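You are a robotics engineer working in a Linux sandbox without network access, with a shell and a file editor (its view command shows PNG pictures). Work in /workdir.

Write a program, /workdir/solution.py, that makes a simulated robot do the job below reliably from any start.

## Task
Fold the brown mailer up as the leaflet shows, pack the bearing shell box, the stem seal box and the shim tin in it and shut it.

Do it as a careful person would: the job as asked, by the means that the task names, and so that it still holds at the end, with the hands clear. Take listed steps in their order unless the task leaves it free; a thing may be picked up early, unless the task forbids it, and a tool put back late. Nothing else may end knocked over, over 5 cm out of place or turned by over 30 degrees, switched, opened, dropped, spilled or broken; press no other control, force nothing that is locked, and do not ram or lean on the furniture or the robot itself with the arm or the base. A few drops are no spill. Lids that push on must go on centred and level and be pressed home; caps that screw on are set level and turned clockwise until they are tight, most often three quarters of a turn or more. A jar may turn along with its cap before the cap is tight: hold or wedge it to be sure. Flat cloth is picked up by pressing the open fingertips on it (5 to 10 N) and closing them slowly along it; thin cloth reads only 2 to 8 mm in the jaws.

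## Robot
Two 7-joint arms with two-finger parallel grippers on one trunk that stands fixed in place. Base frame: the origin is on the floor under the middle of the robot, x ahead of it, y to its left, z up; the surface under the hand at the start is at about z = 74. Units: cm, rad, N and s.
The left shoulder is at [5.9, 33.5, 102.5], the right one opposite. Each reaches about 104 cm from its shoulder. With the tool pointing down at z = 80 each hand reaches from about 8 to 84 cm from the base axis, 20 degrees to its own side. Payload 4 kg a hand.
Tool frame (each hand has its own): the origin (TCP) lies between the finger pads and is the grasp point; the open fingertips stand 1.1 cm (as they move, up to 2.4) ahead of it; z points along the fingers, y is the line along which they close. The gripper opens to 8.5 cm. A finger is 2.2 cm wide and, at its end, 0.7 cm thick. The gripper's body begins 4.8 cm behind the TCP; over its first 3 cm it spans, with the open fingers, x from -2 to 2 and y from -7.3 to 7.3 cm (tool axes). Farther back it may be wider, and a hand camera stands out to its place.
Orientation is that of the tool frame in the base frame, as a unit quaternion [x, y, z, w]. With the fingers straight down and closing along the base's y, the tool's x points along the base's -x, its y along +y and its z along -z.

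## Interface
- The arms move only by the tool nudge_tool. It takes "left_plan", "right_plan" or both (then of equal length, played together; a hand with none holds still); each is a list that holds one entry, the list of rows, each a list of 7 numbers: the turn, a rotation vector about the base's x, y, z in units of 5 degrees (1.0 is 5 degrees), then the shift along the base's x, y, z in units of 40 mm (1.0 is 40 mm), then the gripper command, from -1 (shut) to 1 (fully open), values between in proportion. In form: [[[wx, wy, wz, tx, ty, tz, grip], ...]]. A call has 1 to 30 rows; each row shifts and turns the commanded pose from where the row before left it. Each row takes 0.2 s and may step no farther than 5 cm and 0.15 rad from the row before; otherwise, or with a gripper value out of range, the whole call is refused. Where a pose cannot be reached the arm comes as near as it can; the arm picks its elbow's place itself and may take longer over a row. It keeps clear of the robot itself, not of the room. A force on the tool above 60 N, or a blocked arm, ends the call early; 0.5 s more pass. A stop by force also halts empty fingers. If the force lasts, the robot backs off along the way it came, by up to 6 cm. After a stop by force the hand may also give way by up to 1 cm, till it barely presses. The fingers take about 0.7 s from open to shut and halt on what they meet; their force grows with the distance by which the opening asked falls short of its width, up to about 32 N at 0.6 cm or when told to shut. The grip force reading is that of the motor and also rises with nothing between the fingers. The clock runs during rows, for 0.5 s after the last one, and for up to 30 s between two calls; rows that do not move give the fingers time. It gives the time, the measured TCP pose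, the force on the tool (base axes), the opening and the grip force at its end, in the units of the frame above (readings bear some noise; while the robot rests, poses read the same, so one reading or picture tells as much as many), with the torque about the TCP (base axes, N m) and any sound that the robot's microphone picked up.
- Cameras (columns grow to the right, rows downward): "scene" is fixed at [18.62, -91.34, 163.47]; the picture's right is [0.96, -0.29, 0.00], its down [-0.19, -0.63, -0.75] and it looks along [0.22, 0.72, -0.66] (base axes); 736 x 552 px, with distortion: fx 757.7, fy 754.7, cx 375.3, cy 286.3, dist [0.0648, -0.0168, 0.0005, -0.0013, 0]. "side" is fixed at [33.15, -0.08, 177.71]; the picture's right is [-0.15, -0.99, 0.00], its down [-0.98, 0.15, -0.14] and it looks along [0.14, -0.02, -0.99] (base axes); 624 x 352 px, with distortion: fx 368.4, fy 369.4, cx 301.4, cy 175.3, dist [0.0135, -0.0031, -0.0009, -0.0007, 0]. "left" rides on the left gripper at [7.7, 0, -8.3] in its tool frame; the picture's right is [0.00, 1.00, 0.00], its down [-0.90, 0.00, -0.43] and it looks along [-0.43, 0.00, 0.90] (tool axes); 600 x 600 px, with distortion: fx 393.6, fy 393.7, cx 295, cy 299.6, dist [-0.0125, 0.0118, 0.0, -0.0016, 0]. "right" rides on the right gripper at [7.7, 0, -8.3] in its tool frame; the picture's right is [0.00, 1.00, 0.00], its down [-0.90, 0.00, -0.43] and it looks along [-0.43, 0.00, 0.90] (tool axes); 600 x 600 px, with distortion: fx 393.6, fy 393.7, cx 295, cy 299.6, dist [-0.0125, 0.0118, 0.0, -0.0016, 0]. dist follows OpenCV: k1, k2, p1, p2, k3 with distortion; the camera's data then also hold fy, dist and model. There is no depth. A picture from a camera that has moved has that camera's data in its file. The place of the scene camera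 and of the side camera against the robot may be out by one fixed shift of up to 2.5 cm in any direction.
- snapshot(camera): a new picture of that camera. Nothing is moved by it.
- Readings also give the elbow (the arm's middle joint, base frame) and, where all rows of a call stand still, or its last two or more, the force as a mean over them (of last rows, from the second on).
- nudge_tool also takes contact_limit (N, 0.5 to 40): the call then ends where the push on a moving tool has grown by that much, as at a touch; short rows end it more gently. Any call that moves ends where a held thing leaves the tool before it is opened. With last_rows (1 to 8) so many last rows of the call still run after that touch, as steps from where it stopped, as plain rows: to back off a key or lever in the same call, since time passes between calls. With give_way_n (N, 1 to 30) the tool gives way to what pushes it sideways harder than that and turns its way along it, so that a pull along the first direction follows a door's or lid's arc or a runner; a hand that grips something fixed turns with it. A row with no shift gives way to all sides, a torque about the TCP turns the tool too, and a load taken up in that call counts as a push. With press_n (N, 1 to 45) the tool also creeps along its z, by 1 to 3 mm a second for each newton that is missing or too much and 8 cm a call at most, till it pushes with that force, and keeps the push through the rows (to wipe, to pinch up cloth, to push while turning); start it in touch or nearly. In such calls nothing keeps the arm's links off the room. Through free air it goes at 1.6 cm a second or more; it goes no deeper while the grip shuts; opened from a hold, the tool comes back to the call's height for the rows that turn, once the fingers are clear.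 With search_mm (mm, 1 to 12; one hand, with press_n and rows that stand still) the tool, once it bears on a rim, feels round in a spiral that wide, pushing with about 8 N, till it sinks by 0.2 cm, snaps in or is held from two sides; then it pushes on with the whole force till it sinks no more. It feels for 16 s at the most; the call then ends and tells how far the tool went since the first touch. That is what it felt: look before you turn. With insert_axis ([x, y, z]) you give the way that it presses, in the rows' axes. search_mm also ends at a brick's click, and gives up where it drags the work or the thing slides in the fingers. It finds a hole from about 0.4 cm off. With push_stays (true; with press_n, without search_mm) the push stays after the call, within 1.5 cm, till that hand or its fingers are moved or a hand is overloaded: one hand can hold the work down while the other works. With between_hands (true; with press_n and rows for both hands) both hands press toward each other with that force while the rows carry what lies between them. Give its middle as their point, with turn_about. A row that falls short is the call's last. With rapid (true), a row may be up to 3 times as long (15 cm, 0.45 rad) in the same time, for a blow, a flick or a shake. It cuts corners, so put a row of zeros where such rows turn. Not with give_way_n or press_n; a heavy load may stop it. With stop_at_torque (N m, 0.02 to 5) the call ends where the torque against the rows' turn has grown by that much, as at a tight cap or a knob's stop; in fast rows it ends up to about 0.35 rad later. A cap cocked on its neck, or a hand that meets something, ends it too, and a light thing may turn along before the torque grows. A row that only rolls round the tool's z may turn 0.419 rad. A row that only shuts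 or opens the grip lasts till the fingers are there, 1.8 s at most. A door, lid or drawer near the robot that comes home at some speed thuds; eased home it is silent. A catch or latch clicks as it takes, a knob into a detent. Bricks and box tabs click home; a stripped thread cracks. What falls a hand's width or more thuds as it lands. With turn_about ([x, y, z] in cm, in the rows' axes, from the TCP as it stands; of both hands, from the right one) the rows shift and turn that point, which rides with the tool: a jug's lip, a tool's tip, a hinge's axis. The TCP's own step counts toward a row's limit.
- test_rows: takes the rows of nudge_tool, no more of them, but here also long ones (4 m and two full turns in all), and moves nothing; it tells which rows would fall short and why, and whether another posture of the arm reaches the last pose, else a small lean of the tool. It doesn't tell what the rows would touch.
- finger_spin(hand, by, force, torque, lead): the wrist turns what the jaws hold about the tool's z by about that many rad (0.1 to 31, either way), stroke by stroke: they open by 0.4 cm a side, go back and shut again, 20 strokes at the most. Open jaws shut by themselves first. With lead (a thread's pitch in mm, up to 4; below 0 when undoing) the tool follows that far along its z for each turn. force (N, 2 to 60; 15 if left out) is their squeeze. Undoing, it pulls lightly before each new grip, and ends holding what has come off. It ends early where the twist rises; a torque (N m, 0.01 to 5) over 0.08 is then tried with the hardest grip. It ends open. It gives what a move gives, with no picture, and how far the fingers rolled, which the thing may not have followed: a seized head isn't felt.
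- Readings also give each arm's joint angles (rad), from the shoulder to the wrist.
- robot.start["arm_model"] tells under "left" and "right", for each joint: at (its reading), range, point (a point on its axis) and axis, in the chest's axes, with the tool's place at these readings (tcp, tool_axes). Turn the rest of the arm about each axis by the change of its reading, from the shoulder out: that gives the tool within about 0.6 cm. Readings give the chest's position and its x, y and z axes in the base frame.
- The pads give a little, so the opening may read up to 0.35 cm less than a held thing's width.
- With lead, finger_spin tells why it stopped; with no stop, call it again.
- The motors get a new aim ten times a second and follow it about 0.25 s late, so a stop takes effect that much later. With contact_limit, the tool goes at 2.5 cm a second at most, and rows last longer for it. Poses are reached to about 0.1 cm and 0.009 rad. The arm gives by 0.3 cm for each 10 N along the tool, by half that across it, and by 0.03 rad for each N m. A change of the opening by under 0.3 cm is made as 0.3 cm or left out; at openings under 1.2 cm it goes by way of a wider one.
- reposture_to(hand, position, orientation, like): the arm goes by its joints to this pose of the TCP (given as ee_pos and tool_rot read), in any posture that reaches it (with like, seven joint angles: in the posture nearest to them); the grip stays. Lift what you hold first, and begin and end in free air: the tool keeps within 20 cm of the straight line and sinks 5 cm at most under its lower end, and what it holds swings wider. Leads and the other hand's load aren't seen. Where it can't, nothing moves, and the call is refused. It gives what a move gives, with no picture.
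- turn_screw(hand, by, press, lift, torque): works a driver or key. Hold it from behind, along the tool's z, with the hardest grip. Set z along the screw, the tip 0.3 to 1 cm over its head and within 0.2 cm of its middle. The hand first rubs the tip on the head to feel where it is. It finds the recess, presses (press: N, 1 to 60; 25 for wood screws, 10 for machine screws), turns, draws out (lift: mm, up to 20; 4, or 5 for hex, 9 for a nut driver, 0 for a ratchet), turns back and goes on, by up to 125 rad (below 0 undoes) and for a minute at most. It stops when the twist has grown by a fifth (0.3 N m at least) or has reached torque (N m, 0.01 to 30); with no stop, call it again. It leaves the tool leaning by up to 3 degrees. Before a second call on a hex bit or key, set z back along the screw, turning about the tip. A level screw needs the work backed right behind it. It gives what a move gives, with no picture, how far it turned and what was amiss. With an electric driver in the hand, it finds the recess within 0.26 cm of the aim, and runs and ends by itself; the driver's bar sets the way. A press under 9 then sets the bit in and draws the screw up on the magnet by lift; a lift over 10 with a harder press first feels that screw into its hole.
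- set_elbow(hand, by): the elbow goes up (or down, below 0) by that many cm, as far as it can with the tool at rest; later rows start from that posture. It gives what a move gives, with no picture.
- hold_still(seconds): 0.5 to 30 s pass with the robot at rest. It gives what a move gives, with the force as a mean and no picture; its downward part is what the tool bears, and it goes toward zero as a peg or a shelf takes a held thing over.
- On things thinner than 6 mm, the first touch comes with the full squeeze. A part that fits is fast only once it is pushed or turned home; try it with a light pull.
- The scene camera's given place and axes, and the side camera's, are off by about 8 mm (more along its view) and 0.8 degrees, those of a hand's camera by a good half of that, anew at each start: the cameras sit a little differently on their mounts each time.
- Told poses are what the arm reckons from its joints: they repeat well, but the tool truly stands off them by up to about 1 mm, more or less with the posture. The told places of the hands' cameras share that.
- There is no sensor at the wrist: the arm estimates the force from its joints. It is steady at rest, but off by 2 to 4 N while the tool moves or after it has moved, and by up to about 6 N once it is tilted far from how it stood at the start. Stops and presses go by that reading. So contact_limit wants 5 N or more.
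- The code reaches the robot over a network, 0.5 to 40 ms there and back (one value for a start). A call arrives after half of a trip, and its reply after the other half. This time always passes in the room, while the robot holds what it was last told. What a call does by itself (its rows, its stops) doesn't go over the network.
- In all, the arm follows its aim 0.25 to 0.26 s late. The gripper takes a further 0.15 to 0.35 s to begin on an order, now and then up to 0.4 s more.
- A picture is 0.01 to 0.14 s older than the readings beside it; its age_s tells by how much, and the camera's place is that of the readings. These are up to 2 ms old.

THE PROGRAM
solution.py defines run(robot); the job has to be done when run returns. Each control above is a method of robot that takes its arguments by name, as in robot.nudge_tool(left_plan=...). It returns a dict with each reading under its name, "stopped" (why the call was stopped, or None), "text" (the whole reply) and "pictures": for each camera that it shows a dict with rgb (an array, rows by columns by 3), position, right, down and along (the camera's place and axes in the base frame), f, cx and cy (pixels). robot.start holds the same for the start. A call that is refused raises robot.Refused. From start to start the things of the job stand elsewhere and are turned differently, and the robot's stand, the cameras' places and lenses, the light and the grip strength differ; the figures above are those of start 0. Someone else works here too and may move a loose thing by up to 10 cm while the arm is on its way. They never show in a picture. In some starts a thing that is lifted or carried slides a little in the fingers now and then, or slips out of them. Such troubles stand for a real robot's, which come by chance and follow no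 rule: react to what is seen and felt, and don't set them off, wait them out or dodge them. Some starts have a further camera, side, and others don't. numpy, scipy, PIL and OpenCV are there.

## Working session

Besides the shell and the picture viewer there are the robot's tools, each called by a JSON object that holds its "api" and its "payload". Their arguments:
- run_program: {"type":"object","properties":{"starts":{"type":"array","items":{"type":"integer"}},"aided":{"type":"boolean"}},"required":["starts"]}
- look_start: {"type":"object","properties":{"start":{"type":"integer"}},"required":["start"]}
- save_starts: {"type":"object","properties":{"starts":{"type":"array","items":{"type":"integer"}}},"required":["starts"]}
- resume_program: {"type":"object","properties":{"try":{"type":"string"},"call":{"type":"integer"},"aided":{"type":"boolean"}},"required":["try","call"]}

Start 0 reads:
time_s: 0.0
left_ee_pos: [51.28, 17.98, 104.71]
left_tool_rot: [0.0, 1.0, 0.0, 0.001]
left_ft_force: [0.0, 0.0, 0.0]
left_ft_torque: [0.0, 0.0, 0.0]
left_finger_gap: 8.51
left_finger_force: 0.1
left_joint angles: [-0.108, 0.499, -0.714, 1.319, 0.323, 1.436, 2.555]
left_elbow: [25.61, 35.79, 139.59]
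right_ee_pos: [49.65, -22.04, 105.14]
right_tool_rot: [0.0, 1.0, 0.001, 0.001]
right_ft_force: [0.0, 0.0, 0.0]
right_ft_torque: [0.0, 0.0, 0.0]
right_finger_gap: 8.51
right_finger_force: 0.1
right_joint angles: [-0.34, 0.497, -0.955, 1.4, 0.403, 1.445, 2.538]
right_elbow: [24.2, -40.31, 139.7]
chest position: [0.03, -0.0, 102.48]
chest axes: [[1.0, -0.0002, 0.0], [0.0002, 1.0, 0.0], [0.0, 0.0, 1.0]]
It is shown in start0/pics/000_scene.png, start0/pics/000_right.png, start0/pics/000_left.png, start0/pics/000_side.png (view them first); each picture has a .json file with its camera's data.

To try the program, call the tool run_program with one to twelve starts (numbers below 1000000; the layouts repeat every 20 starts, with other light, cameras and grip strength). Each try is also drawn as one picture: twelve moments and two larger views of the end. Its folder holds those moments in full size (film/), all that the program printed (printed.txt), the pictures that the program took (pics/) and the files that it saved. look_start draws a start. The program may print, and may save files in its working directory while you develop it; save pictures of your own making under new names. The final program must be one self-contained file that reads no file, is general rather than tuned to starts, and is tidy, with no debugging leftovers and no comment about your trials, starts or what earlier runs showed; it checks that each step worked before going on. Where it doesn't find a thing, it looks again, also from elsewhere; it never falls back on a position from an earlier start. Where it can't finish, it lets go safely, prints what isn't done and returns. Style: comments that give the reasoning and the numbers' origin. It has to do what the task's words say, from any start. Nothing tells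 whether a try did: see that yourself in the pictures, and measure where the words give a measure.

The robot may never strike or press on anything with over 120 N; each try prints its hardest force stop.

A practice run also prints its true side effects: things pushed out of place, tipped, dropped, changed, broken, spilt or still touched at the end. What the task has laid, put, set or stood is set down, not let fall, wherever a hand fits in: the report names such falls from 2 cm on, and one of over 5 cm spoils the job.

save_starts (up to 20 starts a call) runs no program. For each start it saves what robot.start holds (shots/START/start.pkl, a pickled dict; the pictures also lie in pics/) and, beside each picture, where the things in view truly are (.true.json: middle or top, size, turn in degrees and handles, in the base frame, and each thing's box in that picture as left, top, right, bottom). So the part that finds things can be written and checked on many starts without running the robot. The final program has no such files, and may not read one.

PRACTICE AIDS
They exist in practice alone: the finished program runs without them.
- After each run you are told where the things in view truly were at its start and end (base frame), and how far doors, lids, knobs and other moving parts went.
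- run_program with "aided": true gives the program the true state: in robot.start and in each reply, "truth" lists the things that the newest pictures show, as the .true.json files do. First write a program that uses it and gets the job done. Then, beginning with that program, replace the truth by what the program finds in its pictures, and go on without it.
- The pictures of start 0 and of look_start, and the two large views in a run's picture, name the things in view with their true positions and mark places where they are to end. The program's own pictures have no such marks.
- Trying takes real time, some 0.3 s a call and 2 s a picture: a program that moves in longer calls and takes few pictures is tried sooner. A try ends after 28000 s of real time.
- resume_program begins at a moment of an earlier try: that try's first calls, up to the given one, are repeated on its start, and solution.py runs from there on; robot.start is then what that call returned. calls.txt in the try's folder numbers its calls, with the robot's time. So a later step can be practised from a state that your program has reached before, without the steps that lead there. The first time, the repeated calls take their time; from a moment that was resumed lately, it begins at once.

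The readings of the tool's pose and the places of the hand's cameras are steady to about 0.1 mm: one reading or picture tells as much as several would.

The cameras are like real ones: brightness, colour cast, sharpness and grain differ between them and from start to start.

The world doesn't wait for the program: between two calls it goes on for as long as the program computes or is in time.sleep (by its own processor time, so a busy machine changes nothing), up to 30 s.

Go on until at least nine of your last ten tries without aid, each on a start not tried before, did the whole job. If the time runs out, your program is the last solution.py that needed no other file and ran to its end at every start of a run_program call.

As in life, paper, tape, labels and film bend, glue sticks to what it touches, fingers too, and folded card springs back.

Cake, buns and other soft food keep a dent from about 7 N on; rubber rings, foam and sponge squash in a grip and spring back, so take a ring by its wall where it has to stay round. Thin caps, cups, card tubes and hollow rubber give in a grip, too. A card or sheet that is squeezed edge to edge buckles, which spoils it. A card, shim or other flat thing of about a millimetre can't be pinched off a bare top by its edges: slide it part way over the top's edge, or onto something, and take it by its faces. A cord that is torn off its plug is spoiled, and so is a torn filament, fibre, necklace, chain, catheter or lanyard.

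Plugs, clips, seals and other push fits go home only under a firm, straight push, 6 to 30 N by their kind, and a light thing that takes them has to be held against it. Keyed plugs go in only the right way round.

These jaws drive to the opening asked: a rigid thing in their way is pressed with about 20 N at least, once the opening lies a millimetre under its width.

```bash
cd /workdir; ls -laR . | head -50; cat start0/pics/*.json; nproc; free -g; python3 -V
```

```text
.:
total 16
drwxr-xr-x  4 agent agent 4096 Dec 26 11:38 .
drwxr-xr-x 22 root  root  4096 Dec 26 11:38 ..
drwxr-xr-x  2 agent agent 4096 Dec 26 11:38 pics
drwxr-xr-x  3 agent agent 4096 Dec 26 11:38 start0

./pics:
total 8
drwxr-xr-x 2 agent agent 4096 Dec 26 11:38 .
drwxr-xr-x 4 agent agent 4096 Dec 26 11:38 ..

./start0:
total 12
drwxr-xr-x 3 agent agent 4096 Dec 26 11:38 .
drwxr-xr-x 4 agent agent 4096 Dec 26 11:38 ..
drwxr-xr-x 2 agent agent 4096 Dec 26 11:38 pics

./start0/pics:
total 1844
drwxr-xr-x 2 agent agent   4096 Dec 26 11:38 .
drwxr-xr-x 3 agent agent   4096 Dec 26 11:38 ..
-rw-r--r-- 1 agent agent    271 Jan  1  1970 000_left.json
-rw-r--r-- 1 agent agent 433910 Jan  1  1970 000_left.png
-rw-r--r-- 1 agent agent    266 Jan  1  1970 000_right.json
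-rw-r--r-- 1 agent agent 511336 Jan  1  1970 000_right.png
-rw-r--r-- 1 agent agent    276 Jan  1  1970 000_scene.json
-rw-r--r-- 1 agent agent 554808 Jan  1  1970 000_scene.png
-rw-r--r-- 1 agent agent    276 Jan  1  1970 000_side.json
-rw-r--r-- 1 agent agent 356554 Jan  1  1970 000_side.png
{"position": [43.54, 18.01, 112.97], "right": [0.0009, 1.0, -0.0001], "down": [0.9013, -0.0008, 0.4331], "along": [0.4331, -0.0005, -0.9013], "f": 393.6, "cx": 295.0, "cy": 299.6, "fy": 393.7, "dist": [-0.0125, 0.0118, 0.0, -0.0016, 0], "model": "radial", "age_s": 0.053}{"position": [41.93, -21.99, 113.51], "right": [0.001, 1.0, 0.0026], "down": [0.9014, -0.002, 0.433], "along": [0.433, 0.0019, -0.9014], "f": 393.6, "cx": 295.0, "cy": 299.6, "fy": 393.7, "dist": [-0.0125, 0.0118, 0.0, -0.0016, 0], "model": "radial", "age_s": 0.047}{"position": [18.62, -91.34, 163.47], "right": [0.9563, -0.2923, 0.0], "down": [-0.1919, -0.6279, -0.7543], "along": [0.2205, 0.7213, -0.6566], "f": 757.7, "cx": 375.3, "cy": 286.3, "fy": 754.7, "dist": [0.0648, -0.0168, 0.0005, -0.0013, 0], "model": "radial", "age_s": 0.102}{"position": [33.15, -0.08, 177.71], "right": [-0.1538, -0.9881, 0.0], "down": [-0.9777, 0.1522, -0.1447], "along": [0.143, -0.0223, -0.9895], "f": 368.4, "cx": 301.4, "cy": 175.3, "fy": 369.4, "dist": [0.0135, -0.0031, -0.0009, -0.0007, 0], "model": "radial", "age_s": 0.095}2
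               total        used        free      shared  buff/cache   available
Mem:               3           0           3           0           0           3
Swap:              0           0           0
Python 3.13.15
```

View /workdir/start0/pics/000_scene.png

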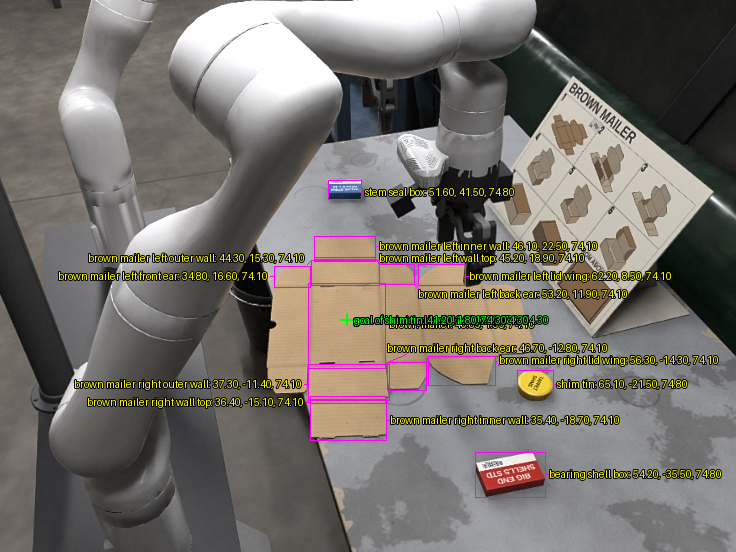

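View /workdir/start0/pics/000_right.png

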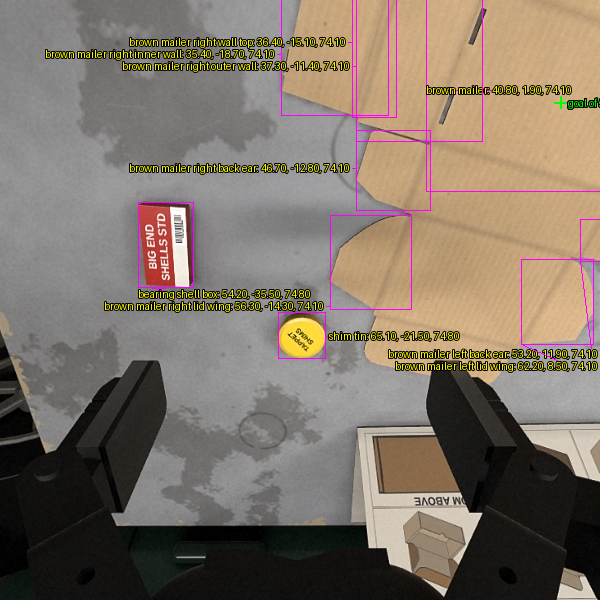

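View /workdir/start0/pics/000_left.png

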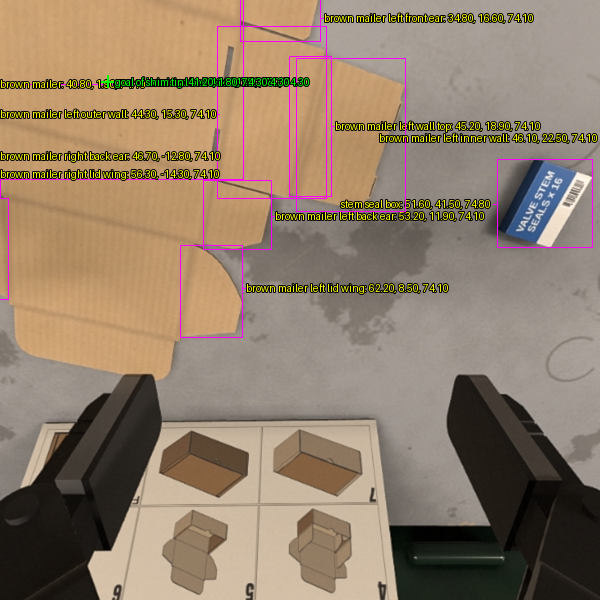

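View /workdir/start0/pics/000_side.png

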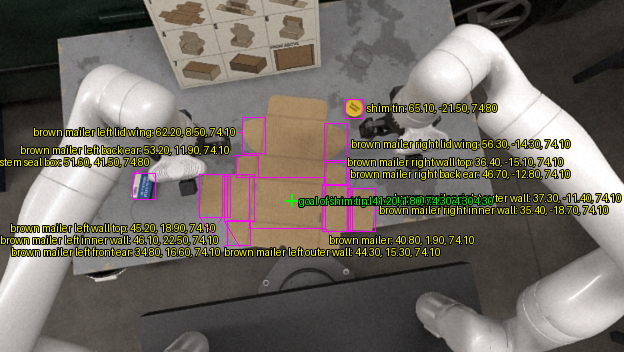

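{"api": "save_starts", "payload": {"starts": [0,1,2,3,4,5,6,7,8,9,10,11,12,13,14,15,16,17,18,19]}}

```text
shots/0: start.pkl, pics/000_scene.true.json, pics/000_right.true.json, pics/000_left.true.json, pics/000_side.true.json
shots/1: start.pkl, pics/000_scene.true.json, pics/000_right.true.json, pics/000_left.true.json, pics/000_side.true.json
shots/2: start.pkl, pics/000_scene.true.json, pics/000_right.true.json, pics/000_left.true.json, pics/000_side.true.json
shots/3: start.pkl, pics/000_scene.true.json, pics/000_right.true.json, pics/000_left.true.json, pics/000_side.true.json
shots/4: start.pkl, pics/000_scene.true.json, pics/000_right.true.json, pics/000_left.true.json, pics/000_side.true.json
shots/5: start.pkl, pics/000_scene.true.json, pics/000_right.true.json, pics/000_left.true.json, pics/000_side.true.json
shots/6: start.pkl, pics/000_scene.true.json, pics/000_right.true.json, pics/000_left.true.json, pics/000_side.true.json
shots/7: start.pkl, pics/000_scene.true.json, pics/000_right.true.json, pics/000_left.true.json, pics/000_side.true.json
shots/8: start.pkl, pics/000_scene.true.json, pics/000_right.true.json, pics/000_left.true.json, pics/000_side.true.json
shots/9: start.pkl, pics/000_scene.true.json, pics/000_right.true.json, pics/000_left.true.json, pics/000_side.true.json
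shots/10: start.pkl, pics/000_scene.true.json, pics/000_right.true.json, pics/000_left.true.json, pics/000_side.true.json
shots/11: start.pkl, pics/000_scene.true.json, pics/000_right.true.json, pics/000_left.true.json, pics/000_side.true.json
shots/12: start.pkl, pics/000_scene.true.json, pics/000_right.true.json, pics/000_left.true.json, pics/000_side.true.json
shots/13: start.pkl, pics/000_scene.true.json, pics/000_right.true.json, pics/000_left.true.json, pics/000_side.true.json
shots/14: start.pkl, pics/000_scene.true.json, pics/000_right.true.json, pics/000_left.true.json, pics/000_side.true.json
shots/15: start.pkl, pics/000_scene.true.json, pics/000_right.true.json, pics/000_left.true.json, pics/000_side.true.json
shots/16: start.pkl, pics/000_scene.true.json, pics/000_right.true.json, pics/000_left.true.json, pics/000_side.true.json
shots/17: start.pkl, pics/000_scene.true.json, pics/000_right.true.json, pics/000_left.true.json, pics/000_side.true.json
shots/18: start.pkl, pics/000_scene.true.json, pics/000_right.true.json, pics/000_left.true.json, pics/000_side.true.json
shots/19: start.pkl, pics/000_scene.true.json, pics/000_right.true.json, pics/000_left.true.json, pics/000_side.true.json
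```

```bash
cd /workdir; ls shots/0 shots/0/pics; cat shots/0/pics/000_scene.true.json; echo; python3 -c "
import pickle
d=pickle.load(open('shots/0/start.pkl','rb'))
for k,v in d.items():
    if k=='pictures':
        for c,p in v.items(): print(c,{a:(b.shape if a=='rgb' else b) for a,b in p.items()})
    else: print(k,':',v)
"; pip list 2>/dev/null
```

```text
shots/0:
pics
start.pkl

shots/0/pics:
000_left.json
000_left.png
000_left.true.json
000_right.json
000_right.png
000_right.true.json
000_scene.json
000_scene.png
000_scene.true.json
000_side.json
000_side.png
000_side.true.json
{"time_s": 0.0, "things": [{"name": "brown mailer", "centre": [40.8, 1.9, 74.1], "size": [20.6, 12.3, 0.3], "yaw": -105.0, "tilt": 0, "foot_top_z": [74.0, 74.3], "box": [308, 283, 385, 368]}, {"name": "bearing shell box", "centre": [54.2, -35.5, 74.8], "size": [8.5, 4.6, 1.7], "yaw": 176.0, "tilt": 0, "foot_top_z": [74.0, 75.7], "box": [475, 452, 545, 497]}, {"name": "brown mailer inside", "top": [41.2, 1.8, 74.3], "size": [16.2, 9.6], "yaw": -105.0}, {"name": "stem seal box", "centre": [51.6, 41.5, 74.8], "size": [7.0, 5.0, 1.7], "yaw": 164.0, "tilt": 0, "foot_top_z": [74.0, 75.7], "box": [328, 180, 361, 199]}, {"name": "shim tin", "centre": [65.1, -21.5, 74.8], "size": [5.3, 5.3, 1.6], "yaw": -136.0, "tilt": 0, "foot_top_z": [74.0, 75.6], "box": [517, 370, 553, 401]}, {"name": "brown mailer left wall top", "centre": [45.2, 18.9, 74.1], "moves": "turns", "axis": [0.97, -0.25, 0.0], "pivot": [45.1, 18.6, 74.1], "now": 0.0, "shut_open": [90.0, 0.0], "box": [314, 257, 375, 261]}, {"name": "brown mailer left back ear", "centre": [53.2, 11.9, 74.1], "handles": [[53.3, 14.1, 74.1]], "moves": "turns", "axis": [0.97, -0.25, 0.0], "pivot": [52.7, 9.2, 74.1], "now": 0.0, "shut_open": [90.0, 0.0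], "box": [379, 264, 414, 284]}, {"name": "brown mailer left inner wall", "centre": [46.1, 22.5, 74.1], "handles": [[46.8, 25.1, 74.1]], "moves": "turns", "axis": [0.97, -0.25, 0.0], "pivot": [45.3, 19.2, 74.1], "now": 0.0, "shut_open": [90.0, 0.0], "box": [314, 236, 375, 259]}, {"name": "brown mailer left outer wall", "centre": [44.3, 15.3, 74.1], "moves": "turns", "axis": [0.97, -0.25, 0.0], "pivot": [43.4, 11.9, 74.1], "now": 0.0, "shut_open": [90.0, 0.0], "box": [311, 260, 379, 285]}, {"name": "brown mailer right back ear", "centre": [46.7, -12.8, 74.1], "handles": [[45.8, -14.8, 74.1]], "moves": "turns", "axis": [-0.97, 0.25, 0.0], "pivot": [47.6, -10.2, 74.1], "now": 0.0, "shut_open": [90.0, 0.0], "box": [387, 362, 426, 390]}, {"name": "brown mailer right lid wing", "centre": [56.3, -14.3, 74.1], "handles": [[56.8, -17.1, 74.1]], "moves": "turns", "axis": [-0.97, 0.25, 0.0], "pivot": [56.7, -11.7, 74.1], "now": 0.0, "shut_open": [90.0, 0.0], "box": [428, 356, 495, 385]}, {"name": "brown mailer left lid wing", "centre": [62.2, 8.5, 74.1], "handles": [[64.1, 10.7, 74.1]], "moves": "turns", "axis": [0.97, -0.25, 0.0], "pivot": [61.4, 6.1, 74.1], "now": 0.0, "shut_open": [90.0, 0.0], "box": [418, 264, 465, 285]}, {"name": "brown mailer right inner wall", "centre": [35.4, -18.7, 74.1], "handles": [[34.8, -21.3, 74.1]], "moves": "turns", "axis": [-0.97, 0.25, 0.0], "pivot": [36.3, -15.4, 74.1], "now": 0.0, "shut_open": [90.0, 0.0], "box": [310, 399, 386, 440]}, {"name": "brown mailer right wall top", "centre": [36.4, -15.1, 74.1], "moves": "turns", "axis": [-0.97, 0.25, 0.0], "pivot": [36.5, -14.8, 74.1], "now": 0.0, "shut_open": [90.0, 0.0], "box": [310, 396, 385, 403]}, {"name": "brown mailer left front ear", "centre": [34.8, 16.6, 74.1], "handles": [[35.8, 18.7, 74.1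]], "moves": "turns", "axis": [0.97, -0.25, 0.0], "pivot": [33.9, 14.0, 74.1], "now": -0.0, "shut_open": [90.0, 0.0], "box": [274, 266, 310, 287]}, {"name": "brown mailer right outer wall", "centre": [37.3, -11.4, 74.1], "moves": "turns", "axis": [-0.97, 0.25, 0.0], "pivot": [38.2, -8.1, 74.1], "now": 0.0, "shut_open": [90.0, 0.0], "box": [308, 364, 389, 400]}]}
stopped : None
text : time_s: 0.0
left_ee_pos: [51.28, 17.98, 104.71]
left_tool_rot: [0.0, 1.0, 0.0, 0.001]
left_ft_force: [0.0, 0.0, 0.0]
left_ft_torque: [0.0, 0.0, 0.0]
left_finger_gap: 8.51
left_finger_force: 0.1
left_joint angles: [-0.108, 0.499, -0.714, 1.319, 0.323, 1.436, 2.555]
left_elbow: [25.61, 35.79, 139.59]
right_ee_pos: [49.65, -22.04, 105.14]
right_tool_rot: [0.0, 1.0, 0.001, 0.001]
right_ft_force: [0.0, 0.0, 0.0]
right_ft_torque: [0.0, 0.0, 0.0]
right_finger_gap: 8.51
right_finger_force: 0.1
right_joint angles: [-0.34, 0.497, -0.955, 1.4, 0.403, 1.445, 2.538]
right_elbow: [24.2, -40.31, 139.7]
chest position: [0.03, -0.0, 102.48]
chest axes: [[1.0, -0.0002, 0.0], [0.0002, 1.0, 0.0], [0.0, 0.0, 1.0]]
time_s : 0.0
left_ee_pos : [51.28, 17.98, 104.71]
left_tool_rot : [0.0, 1.0, 0.0, 0.001]
left_ft_force : [0.0, 0.0, 0.0]
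left_ft_torque : [0.0, 0.0, 0.0]
left_finger_gap : 8.51
left_finger_force : 0.1
left_joint angles : [-0.108, 0.499, -0.714, 1.319, 0.323, 1.436, 2.555]
left_elbow : [25.61, 35.79, 139.59]
right_ee_pos : [49.65, -22.04, 105.14]
right_tool_rot : [0.0, 1.0, 0.001, 0.001]
right_ft_force : [0.0, 0.0, 0.0]
right_ft_torque : [0.0, 0.0, 0.0]
right_finger_gap : 8.51
right_finger_force : 0.1
right_joint angles : [-0.34, 0.497, -0.955, 1.4, 0.403, 1.445, 2.538]
right_elbow : [24.2, -40.31, 139.7]
chest position : [0.03, -0.0, 102.48]
chest axes : [[1.0, -0.0002, 0.0], [0.0002, 1.0, 0.0], [0.0, 0.0, 1.0]]
scene {'position': array([ 18.62, -91.34, 163.47]), 'right': array([ 0.9563, -0.2923,  0.    ]), 'down': array([-0.1919, -0.6279, -0.7543]), 'along': array([ 0.2205,  0.7213, -0.6566]), 'f': 757.7, 'cx': 375.3, 'cy': 286.3, 'fy': 754.7, 'dist': array([ 0.0648, -0.0168,  0.0005, -0.0013,  0.    ]), 'model': 'radial', 'age_s': 0.102, 'rgb': (552, 736, 3)}
right {'position': array([ 41.93, -21.99, 113.51]), 'right': array([0.001 , 1.    , 0.0026]), 'down': array([ 0.9014, -0.002 ,  0.433 ]), 'along': array([ 0.433 ,  0.0019, -0.9014]), 'f': 393.6, 'cx': 295.0, 'cy': 299.6, 'fy': 393.7, 'dist': array([-0.0125,  0.0118,  0.    , -0.0016,  0.    ]), 'model': 'radial', 'age_s': 0.047, 'rgb': (600, 600, 3)}
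left {'position': array([ 43.54,  18.01, 112.97]), 'right': array([ 9.e-04,  1.e+00, -1.e-04]), 'down': array([ 9.013e-01, -8.000e-04,  4.331e-01]), 'along': array([ 4.331e-01, -5.000e-04, -9.013e-01]), 'f': 393.6, 'cx': 295.0, 'cy': 299.6, 'fy': 393.7, 'dist': array([-0.0125,  0.0118,  0.    , -0.0016,  0.    ]), 'model': 'radial', 'age_s': 0.053, 'rgb': (600, 600, 3)}
side {'position': array([ 3.3150e+01, -8.0000e-02,  1.7771e+02]), 'right': array([-0.1538, -0.9881,  0.    ]), 'down': array([-0.9777,  0.1522, -0.1447]), 'along': array([ 0.143 , -0.0223, -0.9895]), 'f': 368.4, 'cx': 301.4, 'cy': 175.3, 'fy': 369.4, 'dist': array([ 0.0135, -0.0031, -0.0009, -0.0007,  0.    ]), 'model': 'radial', 'age_s': 0.095, 'rgb': (352, 624, 3)}
arm_model : {'left': {'at': [-0.10734, 0.49969, -0.71401, 1.31929, 0.32271, 1.43658, 2.55499], 'range': [[-3.05433, 3.05433], [-2.19911, 2.19911], [-3.05433, 3.05433], [0.03491, 2.53073], [-3.05433, 3.05433], [-2.04204, 2.04204], [-3.05433, 3.05433]], 'point': [[6.0, 33.0, -12.84], [5.94, 33.53, 0.0], [15.9, 35.25, 18.47], [25.6, 35.81, 37.13], [42.49, 23.85, 34.58], [51.23, 18.02, 33.18], [51.25, 18.0, 16.43]], 'axis': [[0.0, 0.0, -1.0], [-0.1071, 0.9942, 0.0], [0.4763, 0.0513, 0.8778], [0.4906, 0.813, -0.3138], [0.8253, -0.549, -0.1322], [0.5539, 0.8326, 0.0007], [0.0018, -0.0004, -1.0]], 'slides': [False, False, False, False, False, False, False], 'tcp': [51.27, 17.99, 2.23], 'tool_axes': [[-1.0, 0.0004, -0.0018], [0.0004, 1.0, -0.0004], [0.0018, -0.0004, -1.0]]}, 'right': {'at': [-0.34121, 0.49829, -0.95504, 1.39923, 0.403, 1.44566, 2.53753], 'range': [[-3.05433, 3.05433], [-2.19911, 2.19911], [-3.05433, 3.05433], [0.03491, 2.53073], [-3.05433, 3.05433], [-2.04204, 2.04204], [-3.05433, 3.05433]], 'point': [[6.0, -33.0, -12.84], [5.82, -33.51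, 0.0], [15.08, -37.47, 18.48], [24.25, -40.34, 37.21], [40.97, -28.09, 34.91], [49.62, -22.11, 33.62], [49.64, -22.06, 16.88]], 'axis': [[0.0, 0.0, 1.0], [0.3346, 0.9424, 0.0], [-0.4503, 0.1599, -0.8784], [-0.4825, 0.7842, 0.3901], [-0.8171, -0.5634, 0.122], [-0.5676, 0.8233, 0.001], [-0.0017, -0.0023, 1.0]], 'slides': [False, False, False, False, False, False, False], 'tcp': [49.66, -22.02, 2.67], 'tool_axes': [[-1.0, 0.0006, -0.0017], [0.0006, 1.0, 0.0024], [0.0017, 0.0023, -1.0]]}}
```

```bash
cd /workdir; mkdir -p dev; cat > dev/summ.py <<'E'
import json,glob,pickle,numpy as np
for s in range(20):
    th={}
    for f in glob.glob(f'shots/{s}/pics/*.true.json'):
        for t in json.load(open(f))['things']: th[t['name']]=t
    d=pickle.load(open(f'shots/{s}/start.pkl','rb'))
    print('==',s,list(d['pictures']),d['left_ee_pos'],d['right_ee_pos'],d['chest position'],d['chest axes'][0], {k:v['rgb'].shape for k,v in d['pictures'].items()})
    for n,t in th.items():
        if 'moves' not in t: print('   ',n,t.get('centre',t.get('top')),t.get('size'),t.get('yaw'))
E
python3 dev/summ.py; python3 -c "import matplotlib; print(matplotlib.__version__)"; python3 -c "import mujoco"; python3 -c "import cv2,scipy,numpy;print(cv2.__version__,scipy.__version__,numpy.__version__)"
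```

```text
== 0 ['scene', 'right', 'left', 'side'] [51.28, 17.98, 104.71] [49.65, -22.04, 105.14] [0.03, -0.0, 102.48] [1.0, -0.0002, 0.0] {'scene': (552, 736, 3), 'right': (600, 600, 3), 'left': (600, 600, 3), 'side': (352, 624, 3)}
    brown mailer [40.8, 1.9, 74.1] [20.6, 12.3, 0.3] -105.0
    bearing shell box [54.2, -35.5, 74.8] [8.5, 4.6, 1.7] 176.0
    brown mailer inside [41.2, 1.8, 74.3] [16.2, 9.6] -105.0
    stem seal box [51.6, 41.5, 74.8] [7.0, 5.0, 1.7] 164.0
    shim tin [65.1, -21.5, 74.8] [5.3, 5.3, 1.6] -136.0
== 1 ['scene', 'right', 'left', 'side'] [53.33, 10.52, 99.93] [46.91, -27.52, 100.79] [0.0, 0.0, 102.46] [1.0, -0.0002, 0.0] {'scene': (552, 736, 3), 'right': (600, 600, 3), 'left': (600, 600, 3), 'side': (352, 624, 3)}
    brown mailer [55.2, -7.3, 74.1] [20.6, 12.3, 0.3] -87.0
    bearing shell box [67.4, -33.8, 74.8] [8.5, 4.6, 1.7] -107.0
    brown mailer inside [55.6, -7.3, 74.3] [16.2, 9.6] -87.0
    stem seal box [85.7, 18.1, 74.8] [7.0, 5.0, 1.7] -107.0
    shim tin [55.0, -38.8, 74.8] [5.3, 5.3, 1.6] -100.0
== 2 ['scene', 'right', 'left', 'side'] [53.19, 11.12, 99.88] [50.58, -36.99, 97.38] [-0.01, 0.01, 102.48] [1.0, 0.0, 0.0] {'scene': (552, 736, 3), 'right': (600, 600, 3), 'left': (600, 600, 3), 'side': (352, 624, 3)}
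    brown mailer [49.2, -10.5, 74.1] [20.6, 12.3, 0.3] -81.0
    bearing shell box [50.5, -41.5, 74.8] [8.5, 4.6, 1.7] 157.0
    brown mailer inside [49.6, -10.4, 74.3] [16.2, 9.6] -81.0
    stem seal box [68.1, 28.2, 74.8] [7.0, 5.0, 1.7] -54.0
    shim tin [65.2, -44.7, 74.8] [5.3, 5.3, 1.6] -134.0
== 3 ['scene', 'right', 'left', 'side'] [42.03, 18.66, 108.12] [50.6, -19.84, 101.48] [-0.01, -0.0, 102.47] [1.0, 0.0, 0.0] {'scene': (552, 736, 3), 'right': (600, 600, 3), 'left': (600, 600, 3), 'side': (352, 624, 3)}
    brown mailer [37.4, 1.9, 74.1] [20.6, 12.3, 0.3] -110.0
    bearing shell box [55.0, -23.7, 74.8] [8.5, 4.6, 1.7] 11.0
    brown mailer inside [37.8, 1.7, 74.3] [16.2, 9.6] -110.0
    stem seal box [64.7, 39.5, 74.8] [7.0, 5.0, 1.7] -2.0
    shim tin [42.4, -31.3, 74.8] [5.3, 5.3, 1.6] -121.0
== 4 ['scene', 'right', 'left', 'side'] [37.63, -1.01, 103.58] [49.65, -43.23, 102.92] [-0.02, -0.01, 102.46] [1.0, -0.0002, 0.0] {'scene': (552, 736, 3), 'right': (600, 600, 3), 'left': (600, 600, 3), 'side': (352, 624, 3)}
    brown mailer [52.8, -15.3, 74.1] [20.6, 12.3, 0.3] -69.0
    bearing shell box [54.2, -48.3, 74.8] [8.5, 4.6, 1.7] 100.0
    brown mailer inside [53.2, -15.1, 74.3] [16.2, 9.6] -69.0
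    stem seal box [67.7, 14.1, 74.8] [7.0, 5.0, 1.7] 71.0
    shim tin [47.3, -36.9, 74.8] [5.3, 5.3, 1.6] 134.0
== 5 ['scene', 'right', 'left', 'side'] [45.36, 7.45, 103.45] [51.46, -37.87, 106.02] [0.0, 0.01, 102.47] [1.0, -0.0002, 0.0] {'scene': (552, 736, 3), 'right': (600, 600, 3), 'left': (600, 600, 3), 'side': (352, 624, 3)}
    brown mailer [55.2, -2.6, 74.1] [20.6, 12.3, 0.3] -99.0
    bearing shell box [61.4, -41.8, 74.8] [8.5, 4.6, 1.7] -100.0
    brown mailer inside [55.6, -2.6, 74.3] [16.2, 9.6] -99.0
    stem seal box [66.6, 36.7, 74.8] [7.0, 5.0, 1.7] -152.0
    shim tin [64.7, -53.0, 74.8] [5.3, 5.3, 1.6] 44.0
== 6 ['scene', 'right', 'left', 'side'] [43.3, 15.59, 106.08] [50.73, -19.43, 99.92] [0.03, 0.0, 102.5] [1.0, -0.0002, 0.0] {'scene': (552, 736, 3), 'right': (600, 600, 3), 'left': (600, 600, 3), 'side': (352, 624, 3)}
    brown mailer [55.9, 2.5, 74.1] [20.6, 12.3, 0.3] -82.0
    bearing shell box [64.4, -29.8, 74.8] [8.5, 4.6, 1.7] -10.0
    brown mailer inside [56.3, 2.5, 74.3] [16.2, 9.6] -82.0
    stem seal box [64.0, 29.7, 74.8] [7.0, 5.0, 1.7] -70.0
    shim tin [53.5, -29.3, 74.8] [5.3, 5.3, 1.6] -25.0
== 7 ['scene', 'right', 'left', 'side'] [51.31, 17.92, 100.22] [49.32, -22.79, 98.67] [-0.02, -0.01, 102.49] [1.0, -0.0002, 0.0] {'scene': (552, 736, 3), 'right': (600, 600, 3), 'left': (600, 600, 3), 'side': (352, 624, 3)}
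    brown mailer [46.7, 0.1, 74.1] [20.6, 12.3, 0.3] -76.0
    bearing shell box [42.5, -25.7, 74.8] [8.5, 4.6, 1.7] -50.0
    brown mailer inside [47.1, 0.2, 74.3] [16.2, 9.6] -76.0
    stem seal box [49.0, 31.6, 74.8] [7.0, 5.0, 1.7] 85.0
    shim tin [61.2, -24.1, 74.8] [5.3, 5.3, 1.6] -19.0
== 8 ['scene', 'right', 'left', 'side'] [49.1, 23.08, 105.54] [48.33, -24.8, 100.39] [-0.01, -0.01, 102.49] [1.0, 0.0, 0.0] {'scene': (552, 736, 3), 'right': (600, 600, 3), 'left': (600, 600, 3), 'side': (352, 624, 3)}
    brown mailer [49.3, 3.4, 74.1] [20.6, 12.3, 0.3] -88.0
    bearing shell box [43.7, -29.4, 74.8] [8.5, 4.6, 1.7] -174.0
    brown mailer inside [49.7, 3.4, 74.3] [16.2, 9.6] -88.0
    stem seal box [58.2, 35.8, 74.8] [7.0, 5.0, 1.7] 175.0
    shim tin [72.9, -16.8, 74.8] [5.3, 5.3, 1.6] -79.0
== 9 ['scene', 'right', 'left', 'side'] [51.5, 17.34, 97.59] [49.41, -22.57, 105.31] [0.0, -0.0, 102.5] [1.0, -0.0002, 0.0] {'scene': (552, 736, 3), 'right': (600, 600, 3), 'left': (600, 600, 3), 'side': (352, 624, 3)}
    brown mailer [46.7, 0.3, 74.1] [20.6, 12.3, 0.3] -75.0
    bearing shell box [58.8, -29.0, 74.8] [8.5, 4.6, 1.7] 77.0
    brown mailer inside [47.1, 0.4, 74.3] [16.2, 9.6] -75.0
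    stem seal box [71.8, 31.5, 74.8] [7.0, 5.0, 1.7] 83.0
    shim tin [65.6, -18.5, 74.8] [5.3, 5.3, 1.6] 151.0
== 10 ['scene', 'right', 'left', 'side'] [37.58, -2.08, 98.94] [51.39, -55.11, 100.23] [0.01, -0.01, 102.49] [1.0, -0.0002, 0.0] {'scene': (552, 736, 3), 'right': (600, 600, 3), 'left': (600, 600, 3), 'side': (352, 624, 3)}
    brown mailer [37.9, -15.1, 74.1] [20.6, 12.3, 0.3] -75.0
    bearing shell box [43.6, -42.1, 74.8] [8.5, 4.6, 1.7] 7.0
    brown mailer inside [38.2, -15.0, 74.3] [16.2, 9.6] -75.0
    stem seal box [53.8, 16.7, 74.8] [7.0, 5.0, 1.7] -77.0
    shim tin [32.9, -41.0, 74.8] [5.3, 5.3, 1.6] 71.0
== 11 ['scene', 'right', 'left', 'side'] [53.43, 9.92, 98.07] [47.99, -40.36, 103.12] [-0.0, -0.01, 102.5] [1.0, -0.0002, 0.0] {'scene': (552, 736, 3), 'right': (600, 600, 3), 'left': (600, 600, 3), 'side': (352, 624, 3)}
    brown mailer [42.0, -12.3, 74.1] [20.6, 12.3, 0.3] -69.0
    bearing shell box [62.9, -30.6, 74.8] [8.5, 4.6, 1.7] 147.0
    brown mailer inside [42.4, -12.2, 74.3] [16.2, 9.6] -69.0
    stem seal box [51.9, 23.5, 74.8] [7.0, 5.0, 1.7] 111.0
    shim tin [58.3, -40.0, 74.8] [5.3, 5.3, 1.6] -162.0
== 12 ['scene', 'right', 'left', 'side'] [37.51, -1.19, 98.17] [40.88, -46.78, 108.21] [-0.02, 0.0, 102.49] [1.0, 0.0, 0.0] {'scene': (552, 736, 3), 'right': (600, 600, 3), 'left': (600, 600, 3), 'side': (352, 624, 3)}
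    brown mailer [44.9, -22.4, 74.1] [20.6, 12.3, 0.3] -97.0
    bearing shell box [54.2, -45.9, 74.8] [8.5, 4.6, 1.7] -30.0
    brown mailer inside [45.3, -22.4, 74.3] [16.2, 9.6] -97.0
    stem seal box [58.2, 20.9, 74.8] [7.0, 5.0, 1.7] 17.0
    shim tin [63.5, -44.1, 74.8] [5.3, 5.3, 1.6] 5.0
== 13 ['scene', 'right', 'left', 'side'] [51.88, 16.27, 103.78] [48.98, -23.44, 105.81] [0.02, 0.02, 102.48] [1.0, -0.0002, 0.0] {'scene': (552, 736, 3), 'right': (600, 600, 3), 'left': (600, 600, 3), 'side': (352, 624, 3)}
    brown mailer [56.3, 6.7, 74.1] [20.6, 12.3, 0.3] -99.0
    bearing shell box [66.8, -29.2, 74.8] [8.5, 4.6, 1.7] 166.0
    brown mailer inside [56.7, 6.7, 74.3] [16.2, 9.6] -99.0
    stem seal box [72.5, 31.4, 74.8] [7.0, 5.0, 1.7] -86.0
    shim tin [56.4, -34.4, 74.8] [5.3, 5.3, 1.6] -159.0
== 14 ['scene', 'right', 'left', 'side'] [51.74, 16.64, 98.48] [53.58, -34.14, 98.4] [0.0, 0.01, 102.48] [1.0, -0.0002, 0.0] {'scene': (552, 736, 3), 'right': (600, 600, 3), 'left': (600, 600, 3), 'side': (352, 624, 3)}
    brown mailer [46.4, -3.1, 74.1] [20.6, 12.3, 0.3] -99.0
    bearing shell box [69.5, -24.4, 74.8] [8.5, 4.6, 1.7] 64.0
    brown mailer inside [46.8, -3.2, 74.3] [16.2, 9.6] -99.0
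    stem seal box [70.6, 28.3, 74.8] [7.0, 5.0, 1.7] -132.0
    shim tin [73.0, -34.0, 74.8] [5.3, 5.3, 1.6] -93.0
== 15 ['scene', 'right', 'left', 'side'] [53.01, 11.95, 102.53] [49.81, -21.64, 104.45] [0.0, -0.01, 102.47] [1.0, -0.0002, 0.0] {'scene': (552, 736, 3), 'right': (600, 600, 3), 'left': (600, 600, 3), 'side': (352, 624, 3)}
    brown mailer [54.3, -0.3, 74.1] [20.6, 12.3, 0.3] -117.0
    bearing shell box [70.1, -27.5, 74.8] [8.5, 4.6, 1.7] -124.0
    brown mailer inside [54.6, -0.4, 74.3] [16.2, 9.6] -117.0
    stem seal box [72.4, 27.7, 74.8] [7.0, 5.0, 1.7] -139.0
    shim tin [69.1, -37.9, 74.8] [5.3, 5.3, 1.6] 11.0
== 16 ['scene', 'right', 'left', 'side'] [52.32, 14.83, 101.57] [49.46, -22.54, 102.82] [0.01, -0.01, 102.49] [1.0, -0.0002, 0.0] {'scene': (552, 736, 3), 'right': (600, 600, 3), 'left': (600, 600, 3), 'side': (352, 624, 3)}
    brown mailer [49.2, 6.4, 74.1] [20.6, 12.3, 0.3] -56.0
    bearing shell box [48.3, -29.4, 74.8] [8.5, 4.6, 1.7] -146.0
    brown mailer inside [49.5, 6.6, 74.3] [16.2, 9.6] -56.0
    stem seal box [55.4, 37.1, 74.8] [7.0, 5.0, 1.7] -24.0
    shim tin [67.6, -38.8, 74.8] [5.3, 5.3, 1.6] -36.0
== 17 ['scene', 'right', 'left', 'side'] [37.43, 3.73, 103.38] [43.39, -32.72, 105.0] [-0.01, 0.02, 102.49] [1.0, -0.0002, 0.0] {'scene': (552, 736, 3), 'right': (600, 600, 3), 'left': (600, 600, 3), 'side': (352, 624, 3)}
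    brown mailer [46.8, -8.3, 74.1] [20.6, 12.3, 0.3] -110.0
    bearing shell box [57.2, -41.1, 74.8] [8.5, 4.6, 1.7] 148.0
    brown mailer inside [47.2, -8.4, 74.3] [16.2, 9.6] -110.0
    stem seal box [67.5, 10.9, 74.8] [7.0, 5.0, 1.7] 49.0
    shim tin [70.3, -31.3, 74.8] [5.3, 5.3, 1.6] 4.0
== 18 ['scene', 'right', 'left', 'side'] [45.46, 7.25, 104.43] [46.34, -28.34, 102.2] [0.0, -0.01, 102.47] [1.0, -0.0002, 0.0] {'scene': (552, 736, 3), 'right': (600, 600, 3), 'left': (600, 600, 3), 'side': (352, 624, 3)}
    brown mailer [41.6, -7.9, 74.1] [20.6, 12.3, 0.3] -65.0
    bearing shell box [46.1, -35.5, 74.8] [8.5, 4.6, 1.7] 16.0
    brown mailer inside [41.9, -7.7, 74.3] [16.2, 9.6] -65.0
    stem seal box [35.7, 26.4, 74.8] [7.0, 5.0, 1.7] -37.0
    shim tin [60.5, -27.4, 74.8] [5.3, 5.3, 1.6] 150.0
== 19 ['scene', 'right', 'left', 'side'] [37.63, -1.06, 105.96] [50.16, -37.67, 101.2] [-0.04, 0.0, 102.49] [1.0, 0.0, 0.0] {'scene': (552, 736, 3), 'right': (600, 600, 3), 'left': (600, 600, 3), 'side': (352, 624, 3)}
    brown mailer [45.2, -11.3, 74.1] [20.6, 12.3, 0.3] -78.0
    bearing shell box [51.6, -51.7, 74.8] [8.5, 4.6, 1.7] -38.0
    brown mailer inside [45.6, -11.2, 74.3] [16.2, 9.6] -78.0
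    stem seal box [53.1, 18.0, 74.8] [7.0, 5.0, 1.7] 118.0
    shim tin [59.1, -38.4, 74.8] [5.3, 5.3, 1.6] 107.0
4.12.0 1.16.1 2.3.5Traceback (most recent call last):
  File "<string>", line 1, in <module>
    import matplotlib; print(matplotlib.__version__)
    ^^^^^^^^^^^^^^^^^
ModuleNotFoundError: No module named 'matplotlib'
```

```bash
cd /workdir; python3 -c "
from PIL import Image
for k in range(2):
    W=Image.new('RGB',(624*3,468*4))
    for i in range(10):
        s=k*10+i
        im=Image.open(f'shots/{s}/pics/000_scene.png').resize((624,468))
        W.paste(im,((i%3)*624,(i//3)*468))
    W.save(f'dev/scenes{k}.png')
"
```

```text
(no output)
```

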